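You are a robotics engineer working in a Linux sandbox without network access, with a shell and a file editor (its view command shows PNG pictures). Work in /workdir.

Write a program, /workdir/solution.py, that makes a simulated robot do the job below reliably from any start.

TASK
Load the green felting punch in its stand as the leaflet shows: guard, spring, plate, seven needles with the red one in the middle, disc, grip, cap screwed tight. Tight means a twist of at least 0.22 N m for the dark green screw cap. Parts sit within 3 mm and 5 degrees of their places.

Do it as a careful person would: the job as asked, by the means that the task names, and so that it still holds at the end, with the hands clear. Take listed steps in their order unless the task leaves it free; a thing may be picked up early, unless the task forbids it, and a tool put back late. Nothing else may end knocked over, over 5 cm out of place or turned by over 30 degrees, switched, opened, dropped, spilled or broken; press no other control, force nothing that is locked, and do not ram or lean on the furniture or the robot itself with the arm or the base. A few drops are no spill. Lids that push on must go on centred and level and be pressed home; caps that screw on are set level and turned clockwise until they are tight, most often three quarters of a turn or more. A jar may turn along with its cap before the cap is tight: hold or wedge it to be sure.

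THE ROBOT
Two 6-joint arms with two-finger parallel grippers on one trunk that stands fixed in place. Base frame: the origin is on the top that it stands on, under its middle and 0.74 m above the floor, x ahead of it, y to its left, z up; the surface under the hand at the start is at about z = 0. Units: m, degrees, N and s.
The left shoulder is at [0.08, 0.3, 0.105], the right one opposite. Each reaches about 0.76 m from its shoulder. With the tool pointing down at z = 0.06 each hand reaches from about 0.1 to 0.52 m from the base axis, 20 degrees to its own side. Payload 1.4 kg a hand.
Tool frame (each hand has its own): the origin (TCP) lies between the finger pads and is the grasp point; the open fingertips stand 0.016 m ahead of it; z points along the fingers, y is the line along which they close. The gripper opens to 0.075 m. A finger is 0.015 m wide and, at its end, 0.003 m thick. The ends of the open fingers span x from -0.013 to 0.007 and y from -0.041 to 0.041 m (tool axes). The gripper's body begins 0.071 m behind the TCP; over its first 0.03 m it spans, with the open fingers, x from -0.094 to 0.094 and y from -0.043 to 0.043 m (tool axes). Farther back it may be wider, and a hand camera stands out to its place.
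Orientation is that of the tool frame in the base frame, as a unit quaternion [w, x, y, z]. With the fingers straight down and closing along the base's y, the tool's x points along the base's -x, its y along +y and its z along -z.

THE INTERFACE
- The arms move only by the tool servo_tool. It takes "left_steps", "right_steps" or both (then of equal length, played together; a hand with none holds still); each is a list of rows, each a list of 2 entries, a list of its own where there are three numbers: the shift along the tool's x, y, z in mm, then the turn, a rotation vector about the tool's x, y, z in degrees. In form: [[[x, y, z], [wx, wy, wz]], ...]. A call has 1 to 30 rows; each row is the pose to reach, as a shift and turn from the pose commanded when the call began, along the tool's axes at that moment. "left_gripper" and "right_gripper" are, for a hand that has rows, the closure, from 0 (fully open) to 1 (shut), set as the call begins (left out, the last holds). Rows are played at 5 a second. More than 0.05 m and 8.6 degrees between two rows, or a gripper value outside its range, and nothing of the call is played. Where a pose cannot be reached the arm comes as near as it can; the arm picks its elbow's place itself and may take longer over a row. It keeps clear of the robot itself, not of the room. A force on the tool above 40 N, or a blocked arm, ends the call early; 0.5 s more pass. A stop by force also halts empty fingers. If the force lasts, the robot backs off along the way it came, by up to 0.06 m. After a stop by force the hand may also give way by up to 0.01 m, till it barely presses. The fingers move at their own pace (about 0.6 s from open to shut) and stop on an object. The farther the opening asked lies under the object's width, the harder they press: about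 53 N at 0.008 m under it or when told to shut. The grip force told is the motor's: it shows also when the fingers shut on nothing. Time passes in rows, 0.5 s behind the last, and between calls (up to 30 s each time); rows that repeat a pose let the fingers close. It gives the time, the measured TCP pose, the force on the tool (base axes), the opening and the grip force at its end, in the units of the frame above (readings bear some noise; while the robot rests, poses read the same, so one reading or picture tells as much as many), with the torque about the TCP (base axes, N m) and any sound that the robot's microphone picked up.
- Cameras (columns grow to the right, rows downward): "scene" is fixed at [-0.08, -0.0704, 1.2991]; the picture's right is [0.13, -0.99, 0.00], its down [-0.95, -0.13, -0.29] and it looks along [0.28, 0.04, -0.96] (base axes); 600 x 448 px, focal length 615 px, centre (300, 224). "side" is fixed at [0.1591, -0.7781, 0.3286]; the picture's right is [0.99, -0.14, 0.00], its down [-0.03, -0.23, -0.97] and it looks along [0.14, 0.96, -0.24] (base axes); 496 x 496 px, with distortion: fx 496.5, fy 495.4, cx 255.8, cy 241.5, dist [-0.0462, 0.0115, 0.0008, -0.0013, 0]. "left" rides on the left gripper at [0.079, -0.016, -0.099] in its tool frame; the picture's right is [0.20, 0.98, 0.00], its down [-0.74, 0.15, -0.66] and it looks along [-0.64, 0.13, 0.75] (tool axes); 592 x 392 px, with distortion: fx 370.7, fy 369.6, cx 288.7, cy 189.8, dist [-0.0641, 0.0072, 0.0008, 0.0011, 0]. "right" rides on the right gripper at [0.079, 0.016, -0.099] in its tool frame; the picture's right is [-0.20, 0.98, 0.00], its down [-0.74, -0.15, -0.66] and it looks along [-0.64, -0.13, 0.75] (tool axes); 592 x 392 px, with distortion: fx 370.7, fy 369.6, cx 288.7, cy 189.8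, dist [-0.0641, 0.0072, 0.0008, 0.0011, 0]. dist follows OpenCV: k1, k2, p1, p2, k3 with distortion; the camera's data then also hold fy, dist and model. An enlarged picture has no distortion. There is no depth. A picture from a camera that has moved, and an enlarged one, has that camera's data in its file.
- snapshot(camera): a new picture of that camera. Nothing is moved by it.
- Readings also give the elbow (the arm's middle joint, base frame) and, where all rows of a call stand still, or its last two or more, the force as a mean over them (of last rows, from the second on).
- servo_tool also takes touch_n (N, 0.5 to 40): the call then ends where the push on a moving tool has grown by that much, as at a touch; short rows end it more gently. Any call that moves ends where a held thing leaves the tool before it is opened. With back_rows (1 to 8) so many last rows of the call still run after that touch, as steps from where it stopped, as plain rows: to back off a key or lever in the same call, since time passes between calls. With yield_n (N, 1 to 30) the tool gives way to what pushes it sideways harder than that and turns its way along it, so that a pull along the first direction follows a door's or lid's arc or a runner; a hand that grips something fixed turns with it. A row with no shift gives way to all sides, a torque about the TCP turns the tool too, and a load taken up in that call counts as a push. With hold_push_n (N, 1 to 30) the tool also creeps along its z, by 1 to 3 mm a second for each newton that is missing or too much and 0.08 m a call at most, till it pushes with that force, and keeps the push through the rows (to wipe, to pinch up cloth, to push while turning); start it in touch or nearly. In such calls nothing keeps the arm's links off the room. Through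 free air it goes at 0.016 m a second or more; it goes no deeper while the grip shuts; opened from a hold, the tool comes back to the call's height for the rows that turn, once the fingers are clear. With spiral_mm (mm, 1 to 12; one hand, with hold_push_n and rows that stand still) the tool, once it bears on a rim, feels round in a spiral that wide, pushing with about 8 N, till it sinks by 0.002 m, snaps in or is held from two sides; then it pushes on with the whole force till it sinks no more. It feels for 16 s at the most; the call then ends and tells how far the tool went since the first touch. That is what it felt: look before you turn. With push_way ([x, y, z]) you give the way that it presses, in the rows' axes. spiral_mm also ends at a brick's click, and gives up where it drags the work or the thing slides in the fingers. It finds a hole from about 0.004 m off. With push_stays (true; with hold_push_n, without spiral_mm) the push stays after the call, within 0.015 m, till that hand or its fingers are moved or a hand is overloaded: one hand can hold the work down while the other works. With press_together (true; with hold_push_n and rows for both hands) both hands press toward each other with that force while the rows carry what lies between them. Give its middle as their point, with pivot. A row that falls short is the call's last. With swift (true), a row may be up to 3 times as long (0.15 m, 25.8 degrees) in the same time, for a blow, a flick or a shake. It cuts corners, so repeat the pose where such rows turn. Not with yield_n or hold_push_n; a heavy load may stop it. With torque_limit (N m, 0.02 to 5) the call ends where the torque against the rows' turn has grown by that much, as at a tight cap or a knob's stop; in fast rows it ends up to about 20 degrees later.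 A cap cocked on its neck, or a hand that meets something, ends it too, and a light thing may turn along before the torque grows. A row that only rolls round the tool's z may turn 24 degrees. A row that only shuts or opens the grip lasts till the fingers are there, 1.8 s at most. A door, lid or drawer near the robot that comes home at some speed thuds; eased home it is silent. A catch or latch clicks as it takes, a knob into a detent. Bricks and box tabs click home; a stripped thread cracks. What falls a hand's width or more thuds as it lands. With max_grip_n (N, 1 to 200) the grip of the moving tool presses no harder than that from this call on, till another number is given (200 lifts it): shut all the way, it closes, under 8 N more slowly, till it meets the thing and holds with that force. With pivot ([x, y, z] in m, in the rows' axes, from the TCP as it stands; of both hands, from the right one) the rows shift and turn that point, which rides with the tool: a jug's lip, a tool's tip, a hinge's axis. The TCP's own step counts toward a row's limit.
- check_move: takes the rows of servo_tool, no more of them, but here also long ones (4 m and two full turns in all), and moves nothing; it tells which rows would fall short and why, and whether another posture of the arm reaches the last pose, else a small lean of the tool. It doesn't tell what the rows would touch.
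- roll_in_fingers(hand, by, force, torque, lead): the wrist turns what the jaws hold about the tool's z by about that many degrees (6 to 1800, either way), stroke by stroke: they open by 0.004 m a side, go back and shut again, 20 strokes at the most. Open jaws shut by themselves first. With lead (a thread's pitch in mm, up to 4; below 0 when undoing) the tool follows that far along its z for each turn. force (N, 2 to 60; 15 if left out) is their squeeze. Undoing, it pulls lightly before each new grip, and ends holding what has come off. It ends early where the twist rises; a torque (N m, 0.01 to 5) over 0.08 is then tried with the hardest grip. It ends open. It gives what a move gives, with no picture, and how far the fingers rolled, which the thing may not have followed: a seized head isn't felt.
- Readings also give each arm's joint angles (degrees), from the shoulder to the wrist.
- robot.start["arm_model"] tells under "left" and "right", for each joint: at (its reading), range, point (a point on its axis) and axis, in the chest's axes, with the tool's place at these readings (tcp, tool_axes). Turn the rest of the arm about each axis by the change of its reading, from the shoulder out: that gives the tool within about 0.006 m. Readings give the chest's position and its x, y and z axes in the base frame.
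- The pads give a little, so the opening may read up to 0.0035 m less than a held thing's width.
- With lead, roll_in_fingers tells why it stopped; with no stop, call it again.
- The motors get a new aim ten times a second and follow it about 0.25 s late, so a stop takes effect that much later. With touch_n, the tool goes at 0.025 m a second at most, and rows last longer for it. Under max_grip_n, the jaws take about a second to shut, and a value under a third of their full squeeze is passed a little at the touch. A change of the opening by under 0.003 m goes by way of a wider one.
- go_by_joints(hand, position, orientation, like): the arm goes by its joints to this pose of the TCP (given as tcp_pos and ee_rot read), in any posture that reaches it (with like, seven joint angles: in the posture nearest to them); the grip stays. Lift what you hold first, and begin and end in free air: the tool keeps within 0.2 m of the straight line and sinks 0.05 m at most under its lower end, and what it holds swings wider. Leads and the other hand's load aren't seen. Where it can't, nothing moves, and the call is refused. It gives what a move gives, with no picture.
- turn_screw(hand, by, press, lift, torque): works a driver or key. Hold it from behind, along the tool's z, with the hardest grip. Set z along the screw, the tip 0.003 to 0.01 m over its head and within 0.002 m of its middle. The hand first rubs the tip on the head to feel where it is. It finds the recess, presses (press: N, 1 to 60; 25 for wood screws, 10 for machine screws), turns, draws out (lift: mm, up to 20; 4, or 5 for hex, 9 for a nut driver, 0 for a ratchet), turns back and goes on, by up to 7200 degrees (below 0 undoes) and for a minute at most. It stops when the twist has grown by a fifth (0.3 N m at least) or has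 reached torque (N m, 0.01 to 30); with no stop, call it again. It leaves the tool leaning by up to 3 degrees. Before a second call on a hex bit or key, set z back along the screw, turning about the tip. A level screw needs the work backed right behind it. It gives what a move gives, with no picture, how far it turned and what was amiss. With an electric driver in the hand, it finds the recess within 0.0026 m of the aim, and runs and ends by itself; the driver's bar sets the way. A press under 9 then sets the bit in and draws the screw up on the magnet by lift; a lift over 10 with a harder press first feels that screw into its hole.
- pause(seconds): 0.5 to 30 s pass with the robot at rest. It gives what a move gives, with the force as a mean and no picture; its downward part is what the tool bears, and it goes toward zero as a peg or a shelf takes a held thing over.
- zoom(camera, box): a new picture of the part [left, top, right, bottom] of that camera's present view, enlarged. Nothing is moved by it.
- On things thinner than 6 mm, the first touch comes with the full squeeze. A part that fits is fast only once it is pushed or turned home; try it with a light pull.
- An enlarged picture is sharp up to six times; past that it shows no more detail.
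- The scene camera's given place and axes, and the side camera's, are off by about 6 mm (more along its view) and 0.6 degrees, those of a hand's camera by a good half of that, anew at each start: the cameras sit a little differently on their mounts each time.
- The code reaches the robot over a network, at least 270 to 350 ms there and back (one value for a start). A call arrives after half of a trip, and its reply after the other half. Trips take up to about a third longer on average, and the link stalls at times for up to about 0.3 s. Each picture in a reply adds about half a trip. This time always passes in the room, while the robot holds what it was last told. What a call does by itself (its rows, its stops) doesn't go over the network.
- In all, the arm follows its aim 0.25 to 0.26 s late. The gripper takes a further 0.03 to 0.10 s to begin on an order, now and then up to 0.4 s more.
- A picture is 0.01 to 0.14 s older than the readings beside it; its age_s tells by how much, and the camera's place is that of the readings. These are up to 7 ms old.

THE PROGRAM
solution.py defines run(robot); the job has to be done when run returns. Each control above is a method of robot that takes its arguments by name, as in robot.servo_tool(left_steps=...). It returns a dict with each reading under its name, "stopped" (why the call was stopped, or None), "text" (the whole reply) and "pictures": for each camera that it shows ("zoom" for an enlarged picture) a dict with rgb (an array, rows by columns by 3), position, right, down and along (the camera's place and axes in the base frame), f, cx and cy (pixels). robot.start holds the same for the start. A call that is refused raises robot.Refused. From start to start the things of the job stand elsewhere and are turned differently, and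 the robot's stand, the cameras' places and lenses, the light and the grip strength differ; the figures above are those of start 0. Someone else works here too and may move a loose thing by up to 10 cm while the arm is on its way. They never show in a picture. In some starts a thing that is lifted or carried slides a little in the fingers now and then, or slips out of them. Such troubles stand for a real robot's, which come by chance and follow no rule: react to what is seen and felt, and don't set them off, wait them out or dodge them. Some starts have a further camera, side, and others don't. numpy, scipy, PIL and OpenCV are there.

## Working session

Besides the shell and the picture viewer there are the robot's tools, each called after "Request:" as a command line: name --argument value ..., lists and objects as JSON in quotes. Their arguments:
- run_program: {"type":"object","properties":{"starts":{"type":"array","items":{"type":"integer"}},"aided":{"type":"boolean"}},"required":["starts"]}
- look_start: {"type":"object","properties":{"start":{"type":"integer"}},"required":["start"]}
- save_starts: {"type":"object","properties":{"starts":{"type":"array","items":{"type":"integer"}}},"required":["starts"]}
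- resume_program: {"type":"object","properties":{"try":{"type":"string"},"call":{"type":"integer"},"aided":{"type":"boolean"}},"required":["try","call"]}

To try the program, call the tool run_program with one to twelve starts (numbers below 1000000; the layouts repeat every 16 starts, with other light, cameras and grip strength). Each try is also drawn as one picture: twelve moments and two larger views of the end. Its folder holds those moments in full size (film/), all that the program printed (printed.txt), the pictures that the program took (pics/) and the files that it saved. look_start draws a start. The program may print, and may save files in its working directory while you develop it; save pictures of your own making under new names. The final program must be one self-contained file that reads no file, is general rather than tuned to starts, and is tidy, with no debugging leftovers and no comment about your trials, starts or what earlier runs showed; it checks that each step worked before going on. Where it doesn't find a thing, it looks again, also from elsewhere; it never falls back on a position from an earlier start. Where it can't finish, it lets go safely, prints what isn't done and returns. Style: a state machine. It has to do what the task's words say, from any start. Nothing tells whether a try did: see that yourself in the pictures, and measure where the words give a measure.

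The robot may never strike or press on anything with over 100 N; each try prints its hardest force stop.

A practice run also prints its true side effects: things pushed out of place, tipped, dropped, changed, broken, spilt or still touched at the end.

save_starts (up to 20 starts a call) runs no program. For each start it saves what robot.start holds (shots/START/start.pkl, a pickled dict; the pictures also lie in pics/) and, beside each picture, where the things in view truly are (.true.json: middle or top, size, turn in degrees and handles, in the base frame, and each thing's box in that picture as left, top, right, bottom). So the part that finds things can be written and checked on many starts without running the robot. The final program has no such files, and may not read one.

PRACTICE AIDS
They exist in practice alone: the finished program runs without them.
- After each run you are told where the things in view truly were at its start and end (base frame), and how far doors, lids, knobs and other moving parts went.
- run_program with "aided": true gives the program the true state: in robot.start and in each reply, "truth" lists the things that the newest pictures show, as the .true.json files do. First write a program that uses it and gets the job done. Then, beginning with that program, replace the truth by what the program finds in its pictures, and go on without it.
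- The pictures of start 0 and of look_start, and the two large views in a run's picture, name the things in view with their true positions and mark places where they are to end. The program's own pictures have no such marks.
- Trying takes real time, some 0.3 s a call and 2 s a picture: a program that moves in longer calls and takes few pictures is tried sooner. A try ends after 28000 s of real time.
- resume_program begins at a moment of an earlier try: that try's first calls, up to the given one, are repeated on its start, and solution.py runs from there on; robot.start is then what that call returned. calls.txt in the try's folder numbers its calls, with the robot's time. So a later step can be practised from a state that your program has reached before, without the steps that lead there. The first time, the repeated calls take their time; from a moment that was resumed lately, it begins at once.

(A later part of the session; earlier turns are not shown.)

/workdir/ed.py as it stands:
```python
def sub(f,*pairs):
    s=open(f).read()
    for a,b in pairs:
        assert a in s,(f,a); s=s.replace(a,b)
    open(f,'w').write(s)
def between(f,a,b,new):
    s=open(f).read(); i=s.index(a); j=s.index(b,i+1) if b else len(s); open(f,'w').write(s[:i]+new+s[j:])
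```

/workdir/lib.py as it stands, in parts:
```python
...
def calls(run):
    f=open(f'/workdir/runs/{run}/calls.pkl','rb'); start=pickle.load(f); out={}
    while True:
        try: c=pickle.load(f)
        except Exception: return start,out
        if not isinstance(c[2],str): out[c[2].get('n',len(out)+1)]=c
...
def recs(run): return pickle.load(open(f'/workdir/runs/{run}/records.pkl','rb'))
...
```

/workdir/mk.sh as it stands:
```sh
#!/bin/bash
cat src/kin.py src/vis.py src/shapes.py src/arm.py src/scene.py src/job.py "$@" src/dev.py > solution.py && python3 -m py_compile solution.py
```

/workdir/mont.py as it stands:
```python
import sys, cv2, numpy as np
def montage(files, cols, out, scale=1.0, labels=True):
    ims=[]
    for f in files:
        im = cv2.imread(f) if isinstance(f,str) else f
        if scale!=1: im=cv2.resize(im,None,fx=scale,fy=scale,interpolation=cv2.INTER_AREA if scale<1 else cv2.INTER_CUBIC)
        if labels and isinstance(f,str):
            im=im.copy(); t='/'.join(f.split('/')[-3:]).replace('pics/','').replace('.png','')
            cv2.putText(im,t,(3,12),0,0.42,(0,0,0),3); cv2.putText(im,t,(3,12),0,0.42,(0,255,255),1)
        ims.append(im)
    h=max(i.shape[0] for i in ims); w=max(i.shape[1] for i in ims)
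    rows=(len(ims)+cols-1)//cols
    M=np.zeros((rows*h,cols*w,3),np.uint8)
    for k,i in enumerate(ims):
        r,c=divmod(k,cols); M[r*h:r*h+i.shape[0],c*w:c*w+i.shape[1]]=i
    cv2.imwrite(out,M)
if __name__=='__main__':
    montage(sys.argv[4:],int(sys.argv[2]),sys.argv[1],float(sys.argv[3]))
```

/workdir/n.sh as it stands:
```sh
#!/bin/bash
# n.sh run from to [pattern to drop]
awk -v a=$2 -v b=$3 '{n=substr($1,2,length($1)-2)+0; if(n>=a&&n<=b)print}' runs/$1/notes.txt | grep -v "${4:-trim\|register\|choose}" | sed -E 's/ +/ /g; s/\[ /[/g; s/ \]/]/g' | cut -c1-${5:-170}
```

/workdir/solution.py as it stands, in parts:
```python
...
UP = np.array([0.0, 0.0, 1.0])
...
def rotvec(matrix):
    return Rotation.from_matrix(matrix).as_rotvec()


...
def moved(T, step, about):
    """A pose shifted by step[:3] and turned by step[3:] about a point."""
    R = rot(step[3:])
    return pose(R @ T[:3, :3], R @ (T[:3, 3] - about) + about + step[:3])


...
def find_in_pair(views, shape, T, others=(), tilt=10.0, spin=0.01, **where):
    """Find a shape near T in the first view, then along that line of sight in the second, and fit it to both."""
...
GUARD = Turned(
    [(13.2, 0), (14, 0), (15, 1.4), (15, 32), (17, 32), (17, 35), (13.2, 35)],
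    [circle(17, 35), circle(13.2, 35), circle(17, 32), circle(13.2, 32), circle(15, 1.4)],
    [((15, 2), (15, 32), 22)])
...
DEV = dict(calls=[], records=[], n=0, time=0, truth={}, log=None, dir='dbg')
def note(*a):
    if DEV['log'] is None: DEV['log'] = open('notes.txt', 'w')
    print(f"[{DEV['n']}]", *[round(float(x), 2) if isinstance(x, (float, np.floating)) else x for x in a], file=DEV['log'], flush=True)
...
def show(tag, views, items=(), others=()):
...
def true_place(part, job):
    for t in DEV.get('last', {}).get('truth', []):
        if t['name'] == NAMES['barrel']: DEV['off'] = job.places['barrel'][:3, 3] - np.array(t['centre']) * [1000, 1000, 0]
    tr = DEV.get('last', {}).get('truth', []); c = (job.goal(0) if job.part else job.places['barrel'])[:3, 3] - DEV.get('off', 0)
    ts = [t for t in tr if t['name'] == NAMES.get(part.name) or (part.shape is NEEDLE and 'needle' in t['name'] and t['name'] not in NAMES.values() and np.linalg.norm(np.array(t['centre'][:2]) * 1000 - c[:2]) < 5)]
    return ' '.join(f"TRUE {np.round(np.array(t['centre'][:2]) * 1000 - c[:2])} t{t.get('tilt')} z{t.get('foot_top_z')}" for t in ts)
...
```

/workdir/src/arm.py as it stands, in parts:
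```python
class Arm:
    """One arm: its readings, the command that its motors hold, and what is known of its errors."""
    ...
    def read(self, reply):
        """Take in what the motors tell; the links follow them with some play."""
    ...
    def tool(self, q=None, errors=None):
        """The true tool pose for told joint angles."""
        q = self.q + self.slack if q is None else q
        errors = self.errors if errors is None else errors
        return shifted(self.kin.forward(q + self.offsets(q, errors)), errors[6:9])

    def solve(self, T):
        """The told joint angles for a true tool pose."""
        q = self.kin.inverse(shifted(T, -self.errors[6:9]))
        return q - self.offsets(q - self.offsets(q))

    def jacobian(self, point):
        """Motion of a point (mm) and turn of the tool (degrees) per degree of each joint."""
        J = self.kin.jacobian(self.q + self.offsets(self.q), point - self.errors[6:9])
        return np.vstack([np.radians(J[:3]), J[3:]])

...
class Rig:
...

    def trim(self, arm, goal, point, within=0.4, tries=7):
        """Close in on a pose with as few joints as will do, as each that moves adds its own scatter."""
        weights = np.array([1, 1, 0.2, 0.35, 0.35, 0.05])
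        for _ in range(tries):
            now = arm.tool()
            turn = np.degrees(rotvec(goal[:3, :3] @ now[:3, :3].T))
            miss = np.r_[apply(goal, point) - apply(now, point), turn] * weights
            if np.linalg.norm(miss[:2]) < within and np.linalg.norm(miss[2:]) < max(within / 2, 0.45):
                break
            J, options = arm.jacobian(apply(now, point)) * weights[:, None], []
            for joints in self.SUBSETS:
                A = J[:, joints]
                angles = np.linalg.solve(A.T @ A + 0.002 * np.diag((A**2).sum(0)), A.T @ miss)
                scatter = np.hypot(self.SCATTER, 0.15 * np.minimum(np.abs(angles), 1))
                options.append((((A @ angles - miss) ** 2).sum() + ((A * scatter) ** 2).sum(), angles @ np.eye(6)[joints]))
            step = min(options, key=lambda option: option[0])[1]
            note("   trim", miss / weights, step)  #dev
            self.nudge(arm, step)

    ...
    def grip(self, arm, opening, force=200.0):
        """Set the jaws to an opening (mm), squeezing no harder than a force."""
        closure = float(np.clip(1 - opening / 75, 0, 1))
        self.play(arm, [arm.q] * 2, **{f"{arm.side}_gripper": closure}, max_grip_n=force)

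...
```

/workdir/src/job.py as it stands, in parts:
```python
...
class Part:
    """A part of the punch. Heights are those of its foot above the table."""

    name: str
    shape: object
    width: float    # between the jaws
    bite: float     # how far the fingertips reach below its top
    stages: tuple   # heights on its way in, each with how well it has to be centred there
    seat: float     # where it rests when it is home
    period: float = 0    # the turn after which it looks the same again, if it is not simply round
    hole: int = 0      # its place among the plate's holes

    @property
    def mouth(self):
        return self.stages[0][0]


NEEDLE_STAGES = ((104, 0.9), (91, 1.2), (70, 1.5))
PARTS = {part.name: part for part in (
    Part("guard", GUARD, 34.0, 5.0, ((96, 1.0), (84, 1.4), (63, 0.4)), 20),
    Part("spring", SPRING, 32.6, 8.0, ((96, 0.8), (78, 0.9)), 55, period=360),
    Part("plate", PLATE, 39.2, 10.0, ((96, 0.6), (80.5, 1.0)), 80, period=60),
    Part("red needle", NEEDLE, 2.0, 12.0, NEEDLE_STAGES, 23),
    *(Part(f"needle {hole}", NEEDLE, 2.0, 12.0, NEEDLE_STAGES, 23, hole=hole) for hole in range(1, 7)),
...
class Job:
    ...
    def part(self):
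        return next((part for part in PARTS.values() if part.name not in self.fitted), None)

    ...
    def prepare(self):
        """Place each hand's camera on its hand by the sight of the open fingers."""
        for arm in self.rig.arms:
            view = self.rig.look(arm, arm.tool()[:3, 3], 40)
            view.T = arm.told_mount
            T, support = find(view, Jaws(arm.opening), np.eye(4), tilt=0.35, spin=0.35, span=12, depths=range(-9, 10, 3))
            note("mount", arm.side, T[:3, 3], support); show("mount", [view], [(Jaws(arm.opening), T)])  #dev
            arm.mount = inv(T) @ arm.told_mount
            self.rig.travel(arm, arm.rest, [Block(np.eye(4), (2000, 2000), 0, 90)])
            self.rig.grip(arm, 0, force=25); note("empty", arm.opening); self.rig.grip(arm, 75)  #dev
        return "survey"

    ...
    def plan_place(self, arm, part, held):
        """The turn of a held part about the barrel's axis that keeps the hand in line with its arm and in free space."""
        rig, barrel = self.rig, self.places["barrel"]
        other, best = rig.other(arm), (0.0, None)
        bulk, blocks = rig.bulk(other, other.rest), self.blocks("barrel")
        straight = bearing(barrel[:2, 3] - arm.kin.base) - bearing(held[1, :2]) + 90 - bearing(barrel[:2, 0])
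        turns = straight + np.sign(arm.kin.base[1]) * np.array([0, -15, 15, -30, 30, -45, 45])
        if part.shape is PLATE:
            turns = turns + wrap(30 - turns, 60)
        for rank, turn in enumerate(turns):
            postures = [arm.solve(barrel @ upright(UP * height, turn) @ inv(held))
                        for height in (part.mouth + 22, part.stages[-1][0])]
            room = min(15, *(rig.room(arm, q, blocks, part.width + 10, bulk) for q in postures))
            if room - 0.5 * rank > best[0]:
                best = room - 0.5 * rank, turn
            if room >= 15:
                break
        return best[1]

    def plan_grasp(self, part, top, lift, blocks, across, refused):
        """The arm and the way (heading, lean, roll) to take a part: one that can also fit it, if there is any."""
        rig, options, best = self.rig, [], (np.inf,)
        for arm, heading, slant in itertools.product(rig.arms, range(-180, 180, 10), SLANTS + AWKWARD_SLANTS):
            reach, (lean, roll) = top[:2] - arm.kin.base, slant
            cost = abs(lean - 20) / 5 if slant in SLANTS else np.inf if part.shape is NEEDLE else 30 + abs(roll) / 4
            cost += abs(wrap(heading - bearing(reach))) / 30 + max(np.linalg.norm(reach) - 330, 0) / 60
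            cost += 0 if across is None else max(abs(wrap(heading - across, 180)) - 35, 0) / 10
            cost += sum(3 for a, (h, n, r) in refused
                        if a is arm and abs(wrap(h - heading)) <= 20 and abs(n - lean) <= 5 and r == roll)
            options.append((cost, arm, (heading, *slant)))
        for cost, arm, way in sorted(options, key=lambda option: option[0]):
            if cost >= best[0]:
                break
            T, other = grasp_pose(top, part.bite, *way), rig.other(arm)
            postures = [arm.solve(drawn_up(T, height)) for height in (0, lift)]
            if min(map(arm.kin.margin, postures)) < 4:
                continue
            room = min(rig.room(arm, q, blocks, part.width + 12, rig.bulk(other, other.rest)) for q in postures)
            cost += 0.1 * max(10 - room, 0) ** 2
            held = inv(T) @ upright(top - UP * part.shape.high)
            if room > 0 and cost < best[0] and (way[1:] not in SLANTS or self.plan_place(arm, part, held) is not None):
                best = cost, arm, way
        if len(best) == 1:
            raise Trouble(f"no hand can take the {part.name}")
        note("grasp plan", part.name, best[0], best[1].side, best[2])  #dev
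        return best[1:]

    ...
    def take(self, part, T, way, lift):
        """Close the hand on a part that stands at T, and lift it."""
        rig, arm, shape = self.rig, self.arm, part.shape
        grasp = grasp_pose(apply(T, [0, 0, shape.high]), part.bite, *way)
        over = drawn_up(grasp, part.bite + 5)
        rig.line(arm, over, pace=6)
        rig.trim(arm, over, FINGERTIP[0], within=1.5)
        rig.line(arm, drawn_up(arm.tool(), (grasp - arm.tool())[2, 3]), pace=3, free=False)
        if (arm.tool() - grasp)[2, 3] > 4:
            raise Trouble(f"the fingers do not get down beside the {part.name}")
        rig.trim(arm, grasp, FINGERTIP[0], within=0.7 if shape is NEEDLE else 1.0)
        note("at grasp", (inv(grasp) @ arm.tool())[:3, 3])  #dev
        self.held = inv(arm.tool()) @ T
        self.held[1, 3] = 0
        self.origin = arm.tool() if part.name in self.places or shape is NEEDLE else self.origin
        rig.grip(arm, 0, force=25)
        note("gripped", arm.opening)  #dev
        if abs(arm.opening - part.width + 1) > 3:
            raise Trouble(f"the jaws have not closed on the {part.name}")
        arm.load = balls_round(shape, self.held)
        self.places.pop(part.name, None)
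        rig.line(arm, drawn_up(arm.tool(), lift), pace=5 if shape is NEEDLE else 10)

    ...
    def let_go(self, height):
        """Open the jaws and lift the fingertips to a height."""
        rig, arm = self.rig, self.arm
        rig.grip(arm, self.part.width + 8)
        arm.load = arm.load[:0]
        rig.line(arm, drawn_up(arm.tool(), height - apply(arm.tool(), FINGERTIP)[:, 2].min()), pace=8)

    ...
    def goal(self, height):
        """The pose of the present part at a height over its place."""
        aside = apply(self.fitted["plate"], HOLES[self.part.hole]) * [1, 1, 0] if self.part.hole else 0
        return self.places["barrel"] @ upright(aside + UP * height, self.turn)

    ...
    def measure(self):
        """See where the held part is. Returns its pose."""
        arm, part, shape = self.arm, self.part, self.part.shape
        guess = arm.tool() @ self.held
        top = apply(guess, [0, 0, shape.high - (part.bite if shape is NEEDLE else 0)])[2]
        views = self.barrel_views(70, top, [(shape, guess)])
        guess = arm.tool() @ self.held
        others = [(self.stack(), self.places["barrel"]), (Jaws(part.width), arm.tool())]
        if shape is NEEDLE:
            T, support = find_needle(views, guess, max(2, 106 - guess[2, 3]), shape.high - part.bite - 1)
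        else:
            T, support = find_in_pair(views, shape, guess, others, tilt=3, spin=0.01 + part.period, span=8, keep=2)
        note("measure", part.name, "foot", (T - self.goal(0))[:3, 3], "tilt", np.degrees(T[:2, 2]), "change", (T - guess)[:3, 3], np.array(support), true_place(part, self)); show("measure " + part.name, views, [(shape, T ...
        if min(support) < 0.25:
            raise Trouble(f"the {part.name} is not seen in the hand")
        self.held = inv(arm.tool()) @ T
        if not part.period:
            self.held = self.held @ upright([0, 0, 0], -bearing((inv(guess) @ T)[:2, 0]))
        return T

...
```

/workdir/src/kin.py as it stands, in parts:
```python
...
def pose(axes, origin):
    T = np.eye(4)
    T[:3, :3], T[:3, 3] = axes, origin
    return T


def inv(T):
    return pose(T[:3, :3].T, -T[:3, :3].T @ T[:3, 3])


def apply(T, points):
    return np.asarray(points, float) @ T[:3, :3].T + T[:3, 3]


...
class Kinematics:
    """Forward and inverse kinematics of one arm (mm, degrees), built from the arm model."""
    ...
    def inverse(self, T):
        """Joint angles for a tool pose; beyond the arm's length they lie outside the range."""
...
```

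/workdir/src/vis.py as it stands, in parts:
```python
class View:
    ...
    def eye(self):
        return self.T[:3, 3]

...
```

```bash
cd /workdir && cat > an_pulse2.py <<'E'
from lib import *
import glob
P=[]
for d in sorted(glob.glob('runs/014_start*')):
    C=calls(d[5:])[1]; holds=np.array([n for n,c in C.items() if c[0]=='go_by_joints']); servo=np.array([n for n,c in C.items() if c[0]=='servo_tool'])
    R=[r for r in recs(d[5:]) if r['kind'] in('pulse','follow')]
    for a,r in zip(R,R[1:]):
        if r['kind']=='pulse':
            h=holds[holds<r['n']].max(); r['since']=((servo>h)&(servo<r['n'])).sum(); r['prev']=a['kind']; r['pm']=a['travel']!=0 if a['kind']=='pulse' else a['way']!=0; r['pd']=a['d'] if a['kind']=='pulse' else a['way']; r['dt']=C[r['n']][2]['time']-C[r['n']-1][2].get('time',0); r['run']=d; P.append(r)
pickle.dump(P,open('P.pkl','wb'))
for lo,hi in ((0,2),(2,4),(4,7),(7,12),(12,20),(20,99)):
    print(lo,hi,[f"{len(x)}:{np.std(x):.2f}/{np.mean(np.abs(x)>.1):.2f}" for j in range(6) for x in [[r['d'][j] for r in P if r['travel'][j]==0 and lo<=r['since']<hi]]])
for prev in('follow','pulse'):
  for pm in (0,1):
    print(prev,pm,[f"{len(x)}:{np.mean(x):+.2f} {np.std(x):.2f}/{np.mean(np.abs(x)>.1):.2f}" for j in range(6) for x in [[r['d'][j]*(np.sign(r['pd'][j]) if pm else 1) for r in P if r['travel'][j]==0 and r['prev']==prev and r['pm'][j]==pm] or [0]]])
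big=[r for r in P if (np.abs(r['d'])*(r['travel']==0)).max()>.3]
for r in big[:14]: print(r['run'][-2:],r['n'],r['since'],r['prev'],r['travel'],r['d'])
E
python3 an_pulse2.py
```

```text
0 2 ['152:0.09/0.25', '60:0.10/0.25', '96:0.13/0.36', '137:0.13/0.40', '106:0.11/0.42', '13:0.09/0.38']
2 4 ['186:0.07/0.16', '91:0.08/0.19', '120:0.08/0.23', '106:0.11/0.34', '183:0.08/0.21', '47:0.08/0.23']
4 7 ['108:0.05/0.07', '62:0.06/0.11', '57:0.09/0.26', '73:0.12/0.36', '108:0.07/0.16', '49:0.06/0.12']
7 12 ['74:0.07/0.12', '46:0.08/0.22', '41:0.09/0.24', '52:0.11/0.35', '72:0.10/0.32', '31:0.08/0.23']
12 20 ['51:0.06/0.08', '32:0.07/0.16', '40:0.11/0.33', '31:0.12/0.35', '49:0.16/0.29', '8:0.07/0.12']
20 99 ['73:0.06/0.07', '34:0.04/0.00', '65:0.09/0.26', '56:0.11/0.30', '68:0.12/0.25', '24:0.06/0.12']
follow 0 ['95:+0.01 0.07/0.16', '1:-0.05 0.00/0.00', '1:+0.00 0.00/0.00', '1:+0.00 0.00/0.00', '95:+0.00 0.09/0.22', '7:+0.03 0.06/0.14']
follow 1 ['137:-0.07 0.06/0.26', '112:-0.02 0.09/0.25', '172:+0.02 0.11/0.32', '152:+0.01 0.13/0.39', '96:-0.07 0.09/0.42', '12:-0.04 0.08/0.33']
pulse 0 ['411:-0.00 0.06/0.10', '157:+0.01 0.07/0.14', '220:+0.01 0.09/0.24', '279:+0.00 0.11/0.35', '382:+0.01 0.10/0.23', '73:+0.01 0.07/0.16']
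pulse 1 ['1:+0.10 0.00/0.00', '55:-0.01 0.06/0.07', '27:-0.03 0.12/0.37', '24:+0.01 0.10/0.25', '13:-0.09 0.23/0.46', '80:+0.02 0.07/0.20']
32 169 52 follow [-0.    0.34  0.22  0.    0.    1.14] [-0.   -0.81  0.37 -0.36  0.05 -0.9 ]
32 170 53 pulse [-0.    0.28  0.24  0.   -0.    0.24] [ 0.08  0.8  -0.33  0.37 -0.01 -0.39]
32 244 1 follow [ 0.    0.   -0.    0.    0.    1.28] [ 0.08 -0.12  0.48 -0.27  0.16 -1.15]
33 139 1 follow [-0.    0.   -0.    0.57  1.87  8.3 ] [-0.07 -0.27  0.42  0.92  1.75  8.1 ]
34 156 1 follow [ 0.   -0.    0.   -0.    0.    2.05] [ 0.12 -0.26  0.37 -0.3  -0.01  2.03]
34 245 1 follow [-0.    0.    0.31  0.   -0.    1.62] [-0.   -0.25  0.42 -0.32 -0.06 -1.36]
35 467 1 follow [ 0.    0.29 -0.    0.   -0.    1.37] [ 0.16  0.2   0.41 -0.33  0.02 -1.06]
36 159 1 follow [-0.    0.33  0.68 -0.   -0.    0.69] [-0.09 -0.67  2.23 -0.61 -0.1   0.76]
36 164 4 pulse [ 0.    0.27 -0.   -0.    0.    0.1 ] [ 0.03 -0.59  0.42 -0.21  0.15  0.09]
36 198 1 follow [0.   0.26 0.12 0.   0.   0.89] [ 0.05 -0.44  0.66 -0.33  0.05 -1.05]
37 221 1 follow [-0.    0.12 -0.    0.   -0.    1.22] [ 0.01 -0.42  0.46 -0.07 -0.08 -1.08]
39 648 9 follow [ 0.    0.   -0.    0.1  -0.    1.43] [ 0.11 -0.05  0.05 -0.02  0.39  1.05]
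39 649 10 pulse [-0.    0.   -0.    0.12 -0.    1.94] [ 0.   -0.08  0.08 -0.07  0.3   1.32]
39 650 11 pulse [-0.    0.   -0.    0.12 -0.    1.85] [-0.1   0.08 -0.08  0.09  0.35  1.32]
```

```bash
cd /workdir && cat > an_q.py <<'E'
from lib import *
P=pickle.load(open('P.pkl','rb'))
for run in ('014_start32','014_start39'):
    st,C=calls(run); arms={s:Arm(s,st) for s in('left','right')}
    def both(n,s):
        r=C[n][2]; a=arms[s]; a.read(r); return a.q.copy(),np.array(r[s+'_joint angles'])[Kinematics.JOINTS]
    A=[];B=[];M=[];D=[]
    for r in P:
        if r['run'].endswith(run) and 'time' in C[r['n']-1][2] and r['side']+'_tcp_pos' in C[r['n']-1][2]:
            a0,b0=both(r['n']-1,r['side']); a1,b1=both(r['n'],r['side']); A.append(a1-a0);B.append(b1-b0);M.append(r['travel']==0);D.append(a1-b1)
    A,B,M,D=map(np.array,(A,B,M,D))
    print(run,len(A),'ik',[A[M[:,j],j].std().round(3) for j in range(6)],'told',[B[M[:,j],j].std().round(3) for j in range(6)],'diff',D.mean(0),D.std(0))
st,C=calls('014_start32')
for n in range(108,116):
    r=C[n][2]
    if 'left_tcp_pos' in r: print(n,r['left_tcp_pos'],r['left_ee_rot'],r['left_joint angles'],'|',r['right_ee_rot'],r['right_joint angles'])
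print([ (k,v) for k,v in list(C[107][2]['pictures'].values())[0].items() if k!='rgb'])
E
python3 an_q.py | sed 's/np.float64//g'
```

```text
014_start32 65 ik [(0.044), (0.057), (0.116), (0.111), (0.066), (0.047)] told [(0.055), (0.024), (0.078), (0.031), (0.027), (0.034)] diff [-0.01  0.    0.   -0.01 -0.03 -0.01] [0.04 0.05 0.09 0.08 0.07 0.06]
014_start39 60 ik [(0.073), (0.062), (0.072), (0.101), (0.185), (0.066)] told [(0.085), (0.049), (0.029), (0.065), (0.183), (0.063)] diff [-0.   -0.    0.01 -0.    0.   -0.01] [0.04 0.06 0.06 0.06 0.06 0.06]
109 [0.2571, -0.0724, 0.1476] [0.141, 0.506, 0.844, -0.102] [61.4, 25.2, 0.0, 68.4, 66.4, 88.1, -0.2] | [0.299, -0.313, 0.894, 0.114] [55.0, -41.9, 0.0, 115.9, 69.6, 98.9, 13.5]
110 [0.2572, -0.0723, 0.1478] [0.141, 0.506, 0.844, -0.102] [61.4, 25.2, 0.0, 68.4, 66.4, 88.2, -0.2] | [0.299, -0.313, 0.894, 0.114] [55.0, -41.9, 0.0, 115.9, 69.6, 98.9, 13.5]
111 [0.2574, -0.0722, 0.1477] [0.141, 0.506, 0.844, -0.102] [61.4, 25.2, 0.0, 68.4, 66.4, 88.2, -0.2] | [0.299, -0.313, 0.894, 0.114] [55.0, -41.9, 0.0, 115.9, 69.6, 98.9, 13.5]
112 [0.2568, -0.0723, 0.1482] [0.142, 0.506, 0.844, -0.103] [61.4, 25.1, 0.0, 68.4, 66.4, 88.2, -0.2] | [0.299, -0.313, 0.894, 0.114] [55.0, -41.9, 0.0, 115.9, 69.6, 98.9, 13.5]
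113 [0.2566, -0.0713, 0.1467] [0.14, 0.509, 0.843, -0.101] [61.4, 25.1, 0.0, 68.8, 66.4, 88.2, -0.4] | [0.299, -0.313, 0.894, 0.114] [55.0, -41.9, 0.0, 115.9, 69.6, 98.9, 13.5]
114 [0.2576, -0.0734, 0.1461] [0.143, 0.506, 0.844, -0.103] [61.4, 25.0, 0.0, 69.1, 65.6, 88.1, -0.2] | [0.299, -0.313, 0.894, 0.114] [55.0, -41.9, 0.0, 115.9, 69.6, 98.9, 13.5]
115 [0.2568, -0.072, 0.1485] [0.146, 0.506, 0.843, -0.105] [61.4, 24.4, 0.0, 69.4, 65.6, 88.2, -0.2] | [0.299, -0.313, 0.894, 0.114] [55.1, -41.9, 0.0, 115.9, 69.6, 98.9, 13.5]
[('position', array([0.2 , 0.02, 0.21])), ('right', array([ 0.78,  0.62, -0.09])), ('down', array([ 0.37, -0.34,  0.87])), ('along', array([ 0.5 , -0.71, -0.49])), ('f', 749.4), ('cx', 271.5), ('cy', 389.8), ('age_s', 0.085)]
```

```bash
cd /workdir && cat > an_q2.py <<'E'
from lib import *
import glob
if not os.path.exists('Q2.pkl'):
    data=[]
    for d in sorted(glob.glob('runs/014_start*')):
        st,C=calls(d[5:]); R=[r for r in recs(d[5:]) if r['kind']=='show' and r['tag'].startswith('measure')]
        S=sorted((int(os.path.basename(f)[:-4]),f) for f in glob.glob(d+'/state/*.pkl')); M={}
        for r in R:
            s=pickle.load(open([f for n,f in S if n<r['n']][-1],'rb')); a=[a for a in s['arms'] if a['side']==s['arm']][0]
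            M[r['n']]=dict(side=s['arm'],errors=a['errors'],mount=a['mount'],state=s['n'],p=apply(s['job']['places']['barrel'],[0,0,95]),view=r['views'][0])
        data.append((st,{n:{k:v for k,v in c[2].items() if k not in('pictures','truth','text')} for n,c in C.items() if 'left_tcp_pos' in c[2]},M))
    pickle.dump(data,open('Q2.pkl','wb'))
data=pickle.load(open('Q2.pkl','rb'))
def est(sp,sr,sj):
    out=[]
    for st,C,M in data:
        o={}
        for s in('left','right'):
            a=Arm(s,st); qs={}
            for n,r in C.items():
                w,x,y,z=r[s+'_ee_rot']; q=a.kin.inverse(pose(Rotation.from_quat([x,y,z,w]).as_matrix(),np.array(r[s+'_tcp_pos'])*1000))
                J=a.kin.jacobian(q)*np.repeat([np.radians(1)/sp,1/sr],3)[:,None]*sj
                qs[n]=q+np.linalg.solve(J.T@J+np.eye(6),np.array(r[s+'_joint angles'])[Kinematics.JOINTS]-q)
            o[s]=a,qs
        out.append(o)
    return out
def score(E,play):
    res=[]
    for (st,C,M),o in zip(data,E):
        for s,(a,qs) in o.items():
            link=None; last=None
            for n in sorted([*qs,*M]):
                if n in qs: link=qs[n] if link is None else np.clip(link,qs[n]-play,qs[n]+play)
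                if n in M and M[n]['side']==s:
                    m=M[n]; e=apply(a.tool(link,m['errors'])@m['mount']@inv(m['view']),m['p'])-m['p']
                    if last and last[0]==m['state']: res.append((e-last[1])@m['view'][:3,:3])
                    last=m['state'],e
    res=np.array(res); return len(res),np.round(res.std(0),3),np.round(np.median(np.abs(res),0),3)
np.set_printoptions(precision=3)
for p in ((.05,.035,1e3),(.05,.035,.03),(.1,.05,.03),(.2,.1,.03),(10,10,.03)):
    E=est(*p); print(p,score(E,Arm.PLAY))
    if p==(.1,.05,.03):
        for j in range(6):
            print('  ',j,[(v,score(E,np.where(np.arange(6)==j,v,Arm.PLAY))[1][:2]) for v in (0,.05,.1,.15,.2)])
E
python3 an_q2.py | sed 's/array//g'
```

```text
(0.05, 0.035, 1000.0) (424, ([0.373, 0.411, 0.444]), ([0.177, 0.214, 0.216]))
(0.05, 0.035, 0.03) (424, ([0.369, 0.405, 0.434]), ([0.169, 0.217, 0.203]))
(0.1, 0.05, 0.03) (424, ([0.367, 0.398, 0.429]), ([0.16 , 0.203, 0.204]))
   0 [(0, ([0.695, 0.425])), (0.05, ([0.575, 0.417])), (0.1, ([0.395, 0.402])), (0.15, ([0.391, 0.397])), (0.2, ([0.536, 0.399]))]
   1 [(0, ([0.365, 0.429])), (0.05, ([0.367, 0.409])), (0.1, ([0.366, 0.533])), (0.15, ([0.363, 0.728])), (0.2, ([0.363, 0.945]))]
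   2 [(0, ([0.368, 0.386])), (0.05, ([0.372, 0.486])), (0.1, ([0.399, 0.698])), (0.15, ([0.437, 0.936])), (0.2, ([0.481, 1.172]))]
   3 [(0, ([0.368, 0.408])), (0.05, ([0.367, 0.392])), (0.1, ([0.374, 0.418])), (0.15, ([0.389, 0.481])), (0.2, ([0.413, 0.572]))]
   4 [(0, ([0.42 , 0.399])), (0.05, ([0.37 , 0.401])), (0.1, ([0.367, 0.398])), (0.15, ([0.42 , 0.399])), (0.2, ([0.499, 0.401]))]
   5 [(0, ([0.362, 0.398])), (0.05, ([0.365, 0.398])), (0.1, ([0.365, 0.398])), (0.15, ([0.371, 0.399])), (0.2, ([0.385, 0.4  ]))]
(0.2, 0.1, 0.03) (424, ([0.369, 0.391, 0.436]), ([0.156, 0.226, 0.212]))
(10, 10, 0.03) (424, ([0.402, 0.465, 0.464]), ([0.172, 0.315, 0.243]))
```

```bash
cd /workdir && cp -r src old/src_c4 && python3 - <<'E'
from ed import *
sub('src/arm.py',
('''    def trim(self, arm, goal, point, within=0.4, tries=7):
        """Close in on a pose with as few joints as will do, as each that moves adds its own scatter."""
        weights = np.array([1, 1, 0.2, 0.35, 0.35, 0.05])
        for _ in range(tries):
            now = arm.tool()
            turn = np.degrees(rotvec(goal[:3, :3] @ now[:3, :3].T))
            miss = np.r_[apply(goal, point) - apply(now, point), turn] * weights
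''','''    def trim(self, arm, goal, point, within=0.4, level=1.3, tries=8):
        """Close in on a pose with as few joints as will do, as each that moves adds its own scatter."""
        for left in range(tries, 0, -1):
            now = arm.tool()
            turn = np.degrees(rotvec(goal[:3, :3] @ now[:3, :3].T))
            slant = 1.5 if np.linalg.norm(turn[:2]) > level and left > 3 else 0.35
            weights = np.array([1, 1, 0.2, slant, slant, 0.05])
            miss = np.r_[apply(goal, point) - apply(now, point), turn] * weights
'''),
("np.linalg.norm(miss[2:]) < max(within / 2, 0.45)","np.abs(miss[2:]).max() < max(within / 2, 0.45)"))
sub('src/job.py',
('''    hole: int = 0      # its place among the plate's holes
''','''    hole: int = 0      # its place among the plate's holes
    inside: bool = False    # whether it is held by spreading the fingers in it

    def loose(self, play):
        """The opening at which the jaws stand off it by so much in all."""
        return max(self.width - play, 0) if self.inside else self.width + play
'''),
('part.width + 10','part.loose(10)'),('part.width + 12','part.loose(12)'),('self.part.width + 8','self.part.loose(8)'),
('''        rig.grip(arm, 0, force=25)
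        note("gripped", arm.opening)  #dev''','''        rig.grip(arm, part.width + EXP["spread"] if part.inside else 0, force=EXP["gf"] if part.inside else 25)
        note("gripped", arm.opening, DEV["last"][arm.side + "_grasp_force"], EXP)  #dev'''),
('''            self.rig.grip(arm, 0, force=25); note("empty", arm.opening); self.rig.grip(arm, 75)  #dev
''',''),
('''            T, support = find_in_pair(views, shape, guess, others, tilt=3, spin=0.01 + part.period, span=8, keep=2)
''','''            found, pinch = [], apply(guess, UP * (shape.high - part.bite / 2))
            for swing in np.radians([0, -6, 6, -12, 12, -18, 18]):
                trial = moved(guess, np.r_[0, 0, 0, arm.tool()[:3, 1] * swing], pinch)
                found.append(find_in_pair(views, shape, trial, others, tilt=3, spin=0.01 + part.period, span=8, keep=2))
                if np.mean(found[-1][1]) > 0.62:
                    break
            T, support = max(found, key=lambda item: sum(item[1]))
'''),
('np.array(support), true_place(part, self)); show("measure "','np.array(support), arm.opening, true_place(part, self)); show("measure "'),
('''        if abs(arm.opening - part.width + 1) > 3:
            raise''','''        if abs(arm.opening - part.width + 1) > 3 and not part.inside:
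            raise'''),
)
E
cat > exp/e10.py <<'E'

import os
_st = int(os.getcwd().split('start')[-1]) if 'start' in os.getcwd() else 0
EXP = [dict(bite=7, w=13.5, spread=5, gf=10), dict(bite=7, w=13.5, spread=8, gf=25), dict(bite=9, w=11.5, spread=4, gf=200), dict(bite=5.5, w=14.5, spread=6, gf=15)][_st % 4]
PARTS["guard"] = Part("guard", GUARD, EXP["w"], EXP["bite"], ((96, 1.0), (62, 0.6), (47, 1.5)), 20, inside=True)
E
cat > exp/stop_guard.py <<'E'
STOP = lambda job: job.state == 'recover' or 'guard' in job.fitted
E
./mk.sh exp/e10.py && cat exp/stop_guard.py >> solution.py; grep -n "width" src/job.py
```

```text
9:    width: float    # between the jaws
19:        return max(self.width - play, 0) if self.inside else self.width + play
293:        rig.grip(arm, part.width + EXP["spread"] if part.inside else 0, force=EXP["gf"] if part.inside else 25)
295:        if abs(arm.opening - part.width + 1) > 3 and not part.inside:
469:        others = [(self.stack(), self.places["barrel"]), (Jaws(part.width), arm.tool())]
623:        return self.arm is not None and len(self.arm.load) > 0 and abs(self.arm.opening - self.part.width + 1) < 3
```

Request:
run_program --starts '[32,33,34,35]' --aided true

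```text
start 32: the program ran to its end; ended at 162 s after 118 calls; force stops 0; side effects: none; picture: runs/015_start32/film.png
truly, at the start (base frame, m): clear guard tube middle [0.395, 0.05, 0.018], turned -106.0 degrees; guard spring middle [0.127, 0.062, 0.012], turned -66.0 degrees; white needle plate middle [0.171, 0.214, 0.013], turned -75.0 degrees; yellow topped needle middle [0.316, 0.056, 0.047], turned -4.0 degrees; yellow topped needle middle [0.313, 0.026, 0.047], turned -4.0 degrees; yellow topped needle middle [0.325, 0.176, 0.047], turned -4.0 degrees; black pressure disc middle [0.386, -0.07, 0.007], turned 136.0 degrees; orange grip ring middle [0.265, -0.167, 0.01], turned -101.0 degrees; dark green screw cap middle [0.318, -0.26, 0.022], turned -25.0 degrees; folded teal t-shirt middle [0.293, -0.424, 0.03], turned -89.0 degrees; folded teal t-shirt middle [0.299, -0.419, 0.01], turned -91.0 degrees; beech needle rack middle [0.318, 0.116, 0.023], turned -94.0 degrees; mended teal t-shirt middle [0.549, -0.417, 0.033], its own corners (two of the hem, then the upper outer ends) [[0.451, -0.443, 0.002], [0.542, -0.455, 0.002], [0.622, -0.484, 0.003], [0.508, -0.348, 0.003]], the middle of its top edge [0.651, -0.383, 0.009], 22% lying open; green punch barrel middle [0.265, -0.08, 0.07], turned -90.0 degrees; punch leaflet middle [0.575, -0.021, 0.133], turned -78.0 degrees
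truly, at the end (base frame, m): clear guard tube middle [0.264, -0.079, 0.038], turned -153.0 degrees; guard spring middle [0.127, 0.062, 0.012], turned -66.0 degrees; white needle plate middle [0.171, 0.214, 0.013], turned -75.0 degrees; red topped needle middle [0.318, 0.086, 0.047], turned -4.0 degrees; yellow topped needle middle [0.316, 0.056, 0.047], turned -4.0 degrees; yellow topped needle middle [0.313, 0.026, 0.047], turned -4.0 degrees; yellow topped needle middle [0.327, 0.206, 0.047], turned -4.0 degrees; yellow topped needle middle [0.325, 0.176, 0.047], turned -4.0 degrees; yellow topped needle middle [0.322, 0.146, 0.047], turned -4.0 degrees; yellow topped needle middle [0.32, 0.116, 0.047], turned -4.0 degrees; black pressure disc middle [0.386, -0.07, 0.007], turned 136.0 degrees; orange grip ring middle [0.265, -0.167, 0.01], turned -101.0 degrees; dark green screw cap middle [0.318, -0.26, 0.022], turned -25.0 degrees; green punch barrel middle [0.265, -0.08, 0.07], turned -90.0 degrees; beech needle rack middle [0.318, 0.116, 0.023], turned -94.0 degrees; punch leaflet middle [0.575, -0.021, 0.133], turned -78.0 degrees
Not done: spring, plate, red needle, needle 1, needle 2, needle 3, needle 4, needle 5, needle 6, disc, grip, cap, tightening the cap

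start 33: the program ran to its end; ended at 142 s after 106 calls; force stops 0; side effects: gp guard is still touched; picture: runs/015_start33/film.png
truly, at the start (base frame, m): clear guard tube middle [0.138, -0.154, 0.018], turned -65.0 degrees; guard spring middle [0.267, 0.175, 0.012], turned -53.0 degrees; white needle plate middle [0.204, 0.316, 0.013], turned -54.0 degrees; red topped needle middle [0.393, 0.207, 0.047], turned 11.0 degrees; yellow topped needle middle [0.399, 0.178, 0.047], turned 11.0 degrees; yellow topped needle middle [0.371, 0.325, 0.047], turned 11.0 degrees; yellow topped needle middle [0.376, 0.296, 0.047], turned 11.0 degrees; yellow topped needle middle [0.382, 0.266, 0.047], turned 11.0 degrees; yellow topped needle middle [0.388, 0.237, 0.047], turned 11.0 degrees; black pressure disc middle [0.286, -0.114, 0.007], turned -72.0 degrees; orange grip ring middle [0.37, -0.115, 0.01], turned -105.0 degrees; dark green screw cap middle [0.133, 0.028, 0.022], turned 114.0 degrees; beech needle rack middle [0.385, 0.236, 0.023], turned -79.0 degrees; folded teal t-shirt middle [0.293, -0.324, 0.03], turned -89.0 degrees; folded teal t-shirt middle [0.299, -0.319, 0.01], turned -91.0 degrees; mended teal t-shirt middle [0.549, -0.317, 0.033], its own corners (two of the hem, then the upper outer ends) [[0.451, -0.343, 0.002], [0.542, -0.355, 0.002], [0.622, -0.384, 0.003], [0.508, -0.248, 0.003]], the middle of its top edge [0.651, -0.283, 0.009], 22% lying open
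truly, at the end (base frame, m): clear guard tube middle [0.265, 0.019, 0.065], turned -103.0 degrees; guard spring middle [0.267, 0.175, 0.012], turned -53.0 degrees; white needle plate middle [0.204, 0.316, 0.013], turned -54.0 degrees; red topped needle middle [0.393, 0.207, 0.047], turned 11.0 degrees; yellow topped needle middle [0.399, 0.178, 0.047], turned 11.0 degrees; yellow topped needle middle [0.371, 0.325, 0.047], turned 11.0 degrees; yellow topped needle middle [0.376, 0.296, 0.047], turned 11.0 degrees; yellow topped needle middle [0.382, 0.266, 0.047], turned 11.0 degrees; yellow topped needle middle [0.388, 0.237, 0.047], turned 11.0 degrees; black pressure disc middle [0.286, -0.114, 0.007], turned -72.0 degrees; orange grip ring middle [0.37, -0.115, 0.01], turned -105.0 degrees; dark green screw cap middle [0.133, 0.028, 0.022], turned 114.0 degrees; green punch barrel middle [0.265, 0.019, 0.07], turned -90.0 degrees; beech needle rack middle [0.385, 0.236, 0.023], turned -79.0 degrees; punch leaflet middle [0.555, 0.101, 0.133], turned -92.0 degrees; folded teal t-shirt middle [0.299, -0.319, 0.01], turned -91.0 degrees
Not done: guard, spring, plate, red needle, needle 1, needle 2, needle 3, needle 4, needle 5, needle 6, disc, grip, cap, tightening the cap

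start 34: the program ran to its end; ended at 146 s after 102 calls; force stops 0; side effects: gp guard is still touched; picture: runs/015_start34/film.png
truly, at the start (base frame, m): clear guard tube middle [0.068, 0.125, 0.018], turned 61.0 degrees; guard spring middle [0.165, 0.087, 0.012], turned -122.0 degrees; white needle plate middle [0.237, 0.305, 0.013], turned 40.0 degrees; yellow topped needle middle [0.347, 0.057, 0.047], turned 9.0 degrees; yellow topped needle middle [0.351, 0.027, 0.047], turned 9.0 degrees; black pressure disc middle [0.172, -0.013, 0.007], turned 178.0 degrees; orange grip ring middle [0.193, -0.204, 0.01], turned -86.0 degrees; dark green screw cap middle [0.374, -0.064, 0.022], turned 128.0 degrees; folded teal t-shirt middle [0.293, -0.424, 0.03], turned -89.0 degrees; folded teal t-shirt middle [0.299, -0.419, 0.01], turned -91.0 degrees; beech needle rack middle [0.336, 0.116, 0.023], turned -81.0 degrees; mended teal t-shirt middle [0.549, -0.417, 0.033], its own corners (two of the hem, then the upper outer ends) [[0.451, -0.443, 0.002], [0.542, -0.455, 0.002], [0.622, -0.484, 0.003], [0.508, -0.348, 0.003]], the middle of its top edge [0.651, -0.383, 0.009], 22% lying open; green punch barrel middle [0.265, -0.08, 0.07], turned -90.0 degrees; punch leaflet middle [0.547, 0.057, 0.133], turned -83.0 degrees
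truly, at the end (base frame, m): clear guard tube middle [0.265, -0.08, 0.065], turned 55.0 degrees; guard spring middle [0.165, 0.087, 0.012], turned -122.0 degrees; white needle plate middle [0.237, 0.305, 0.013], turned 40.0 degrees; red topped needle middle [0.342, 0.087, 0.047], turned 9.0 degrees; yellow topped needle middle [0.347, 0.057, 0.047], turned 9.0 degrees; yellow topped needle middle [0.351, 0.027, 0.047], turned 9.0 degrees; yellow topped needle middle [0.324, 0.205, 0.047], turned 9.0 degrees; yellow topped needle middle [0.329, 0.176, 0.047], turned 9.0 degrees; yellow topped needle middle [0.333, 0.146, 0.047], turned 9.0 degrees; yellow topped needle middle [0.338, 0.116, 0.047], turned 9.0 degrees; black pressure disc middle [0.172, -0.013, 0.007], turned 178.0 degrees; orange grip ring middle [0.193, -0.204, 0.01], turned -86.0 degrees; dark green screw cap middle [0.374, -0.064, 0.022], turned 128.0 degrees; green punch barrel middle [0.265, -0.08, 0.07], turned -90.0 degrees; beech needle rack middle [0.336, 0.116, 0.023], turned -81.0 degrees; punch leaflet middle [0.547, 0.057, 0.133], turned -83.0 degrees
Not done: guard, spring, plate, red needle, needle 1, needle 2, needle 3, needle 4, needle 5, needle 6, disc, grip, cap, tightening the cap

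start 35: the program ran to its end; ended at 159 s after 113 calls; force stops 0; side effects: gp guard is still touched; picture: runs/015_start35/film.png
truly, at the start (base frame, m): clear guard tube middle [0.194, 0.193, 0.018], turned -83.0 degrees; guard spring middle [0.188, 0.114, 0.012], turned -128.0 degrees; white needle plate middle [0.253, 0.206, 0.013], turned -9.0 degrees; yellow topped needle middle [0.338, 0.22, 0.047], turned -2.0 degrees; yellow topped needle middle [0.337, 0.19, 0.047], turned -2.0 degrees; yellow topped needle middle [0.335, 0.13, 0.047], turned -2.0 degrees; black pressure disc middle [0.259, -0.19, 0.007], turned 130.0 degrees; orange grip ring middle [0.119, -0.12, 0.01], turned -69.0 degrees; dark green screw cap middle [0.197, 0.014, 0.022], turned 94.0 degrees; beech needle rack middle [0.333, 0.13, 0.023], turned -92.0 degrees; punch leaflet middle [0.512, 0.112, 0.133], turned -86.0 degrees; folded teal t-shirt middle [0.293, -0.424, 0.03], turned -89.0 degrees; folded teal t-shirt middle [0.299, -0.419, 0.01], turned -91.0 degrees; mended teal t-shirt middle [0.549, -0.417, 0.033], its own corners (two of the hem, then the upper outer ends) [[0.451, -0.443, 0.002], [0.542, -0.455, 0.002], [0.622, -0.484, 0.003], [0.508, -0.348, 0.003]], the middle of its top edge [0.651, -0.383, 0.009], 22% lying open; green punch barrel middle [0.265, -0.08, 0.07], turned -90.0 degrees
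truly, at the end (base frame, m): clear guard tube middle [0.265, -0.08, 0.064], turned -71.0 degrees; guard spring middle [0.188, 0.114, 0.012], turned -128.0 degrees; white needle plate middle [0.253, 0.206, 0.013], turned -9.0 degrees; yellow topped needle middle [0.334, 0.07, 0.047], turned -2.0 degrees; yellow topped needle middle [0.333, 0.04, 0.047], turned -2.0 degrees; yellow topped needle middle [0.338, 0.22, 0.047], turned -2.0 degrees; yellow topped needle middle [0.337, 0.19, 0.047], turned -2.0 degrees; yellow topped needle middle [0.336, 0.16, 0.047], turned -2.0 degrees; yellow topped needle middle [0.335, 0.13, 0.047], turned -2.0 degrees; black pressure disc middle [0.259, -0.19, 0.007], turned 130.0 degrees; orange grip ring middle [0.119, -0.12, 0.01], turned -69.0 degrees; dark green screw cap middle [0.131, -0.033, 0.022], turned 102.0 degrees; green punch barrel middle [0.265, -0.08, 0.07], turned -90.0 degrees; beech needle rack middle [0.333, 0.13, 0.023], turned -92.0 degrees; punch leaflet middle [0.512, 0.112, 0.133], turned -86.0 degrees; folded teal t-shirt middle [0.293, -0.424, 0.03], turned -89.0 degrees
Not done: guard, spring, plate, red needle, needle 1, needle 2, needle 3, needle 4, needle 5, needle 6, disc, grip, cap, tightening the cap
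```

```bash
cd /workdir && for s in 32 33 34 35; do echo == $s; ./n.sh 015_start$s 75 200 "trim\|register\|choose\|STATE\|real\|seen\|at grasp"; done; python3 mont.py v/g.jpg 2 0.6 $(ls runs/015_start33/dbg/*measure* | sed -n '1p;$p') $(ls runs/015_start35/dbg/*measure* | sed -n '1p;$p')
```

```text
== 32
[78] gripped 15.8 0.0 {'bite': 7, 'w': 13.5, 'spread': 5, 'gf': 10}
[90] measure guard foot [-1.75 -3.56 116.03] tilt [-0.57 1.1] change [-0.13 0.13 -0.38] [0.79 0.83] 15.8 TRUE [-2. -3.] t1 z[0.116, 0.152]
[93] measure guard foot [0.63 0.74 96.43] tilt [-0.06 0.15] change [0.01 -0.01 0.05] [0.77 0.8] 15.8 TRUE [0. 1.] t0 z[0.097, 0.132]
[94] lowered [0.41 1.15 61.45] [5.8 -7.5 2.5]
[96] measure guard foot [0.26 1.5 61.43] tilt [-0.25 -0.21] change [0.22 0.09 -0.29] [0.61 0.86] 16.0 TRUE [0. 2.] t0 z[0.061, 0.097]
[105] measure guard foot [1.54 -0.21 61.65] tilt [-0.6 0.33] change [-0.06 -0.06 0.13] [0.71 0.85] 16.0 TRUE [1. 0.] t1 z[0.061, 0.097]
[108] measure guard foot [-0.27 -0.04 61.48] tilt [-0.16 0.53] change [0.04 -0.12 0.02] [0.74 0.84] 16.0 TRUE [0. 0.] t0 z[0.061, 0.097]
[109] lowered [-0.66 0.63 46.65] [1.6 -3.6 1.9]
[111] measure guard foot [-1.12 -0.06 47.05] tilt [1.03 1.4] change [-0.79 -0.05 0.44] [0.54 0.55] 16.0 TRUE [-1. 1.] t0 z[0.047, 0.082]
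[118] placed guard False [-10.3 5.87 44.16] 6.72 6.72 [0.21 0.21] TRUE [-1. 1.] t0 z[0.02, 0.055]
== 33
[79] gripped 12.5 0.1 {'bite': 7, 'w': 13.5, 'spread': 8, 'gf': 25}
[91] measure guard foot [1.57 1.45 113.4] tilt [-0.92 -0.69] change [0.3 0.02 -0.64] [0.73 0.51] 13.3 TRUE [1. 1.] t1 z[0.113, 0.149]
[95] measure guard foot [-0.38 -0.86 95.97] tilt [-0.05 0.64] change [-0.22 -0.51 -0.04] [0.71 0.68] 13.7 TRUE [-1. -1.] t1 z[0.096, 0.131]
[96] lowered [-0.6 -1.21 61.88] [0. 0. 2.4]
[98] measure guard foot [-0.43 -0.86 62.31] tilt [-0.16 0.81] change [-0.18 -0.32 0.01] [0.82 0.77] 14.0 TRUE [-1. -1.] t1 z[0.062, 0.098]
[103] measure guard foot [-0. -0.91 62.01] tilt [-0.43 0.77] change [0.04 -0.16 -0.12] [0.81 0.79] 14.4 TRUE [0. -1.] t1 z[0.062, 0.097]
[104] lowered [-0.06 -1. 47.4] [-0.1 0.3 3.3]
[106] measure guard foot [8.17 10.97 57.9] tilt [-13.95 -15.18] change [8.06 11.42 10.28] [0.33 0.24] 14.4 TRUE [0. 0.] t1 z[0.047, 0.083]
== 34
[80] gripped 12.6 0.0 {'bite': 9, 'w': 11.5, 'spread': 4, 'gf': 200}
[92] measure guard foot [1.25 -2.2 117.48] tilt [-0.66 3.19] change [-1.17 -0.18 0.12] [0.77 0.77] 13.0 TRUE [1. -1.] t3 z[0.117, 0.154]
[96] measure guard foot [0.19 0.01 94.95] tilt [0.76 -0.11] change [-0.25 0.13 -0.13] [0.74 0.79] 13.0 TRUE [0. 0.] t1 z[0.095, 0.13]
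[97] lowered [0.24 -0.12 60.75] [3.8 -8.6 3.4]
[99] measure guard foot [-0.11 -0.02 60.58] tilt [0.79 -0.17] change [-0.09 0.1 -0.05] [0.77 0.79] 13.0 TRUE [0. 0.] t1 z[0.06, 0.096]
[100] lowered [0.12 -0.49 47.59] [3.5 -7.6 2.4]
[102] measure guard foot [5.71 -7.79 55.] tilt [-6.91 8.69] change [5.43 -7. 7.16] [0.23 0.41] 13.0 TRUE [0. 0.] t1 z[0.048, 0.083]
== 35
[79] gripped 15.1 0.0 {'bite': 5.5, 'w': 14.5, 'spread': 6, 'gf': 15}
[91] measure guard foot [-2.22 -0.52 111.12] tilt [-0.68 1.84] change [-0.14 0.06 0.18] [0.74 0.73] 15.7 TRUE [-3. 0.] t2 z[0.11, 0.147]
[99] measure guard foot [-0.31 0.01 94.15] tilt [-0.35 1.03] change [0.04 -0.52 -0.17] [0.77 0.77] 15.7 TRUE [-1. 0.] t1 z[0.094, 0.13]
[100] lowered [-0.66 0.68 58.23] [3.5 -8.5 3.]
[102] measure guard foot [-0.59 0.01 58.57] tilt [-0.13 0.99] change [0.06 -0.19 0.04] [0.75 0.74] 15.7 TRUE [-1. 1.] t1 z[0.058, 0.094]
[110] measure guard foot [0.48 -0.91 58.44] tilt [-0.12 0.86] change [0.05 -0.27 0.04] [0.83 0.72] 15.9 TRUE [0. -1.] t1 z[0.058, 0.094]
[111] lowered [0.28 -0.54 47.26] [3.1 -7. 2.5]
[113] measure guard foot [-4.91 7.96 52.27] tilt [1.98 -3.32] change [-4.84 8.15 6.03] [0.6 0.14] 15.9 TRUE [0. 0.] t1 z[0.046, 0.081]
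```

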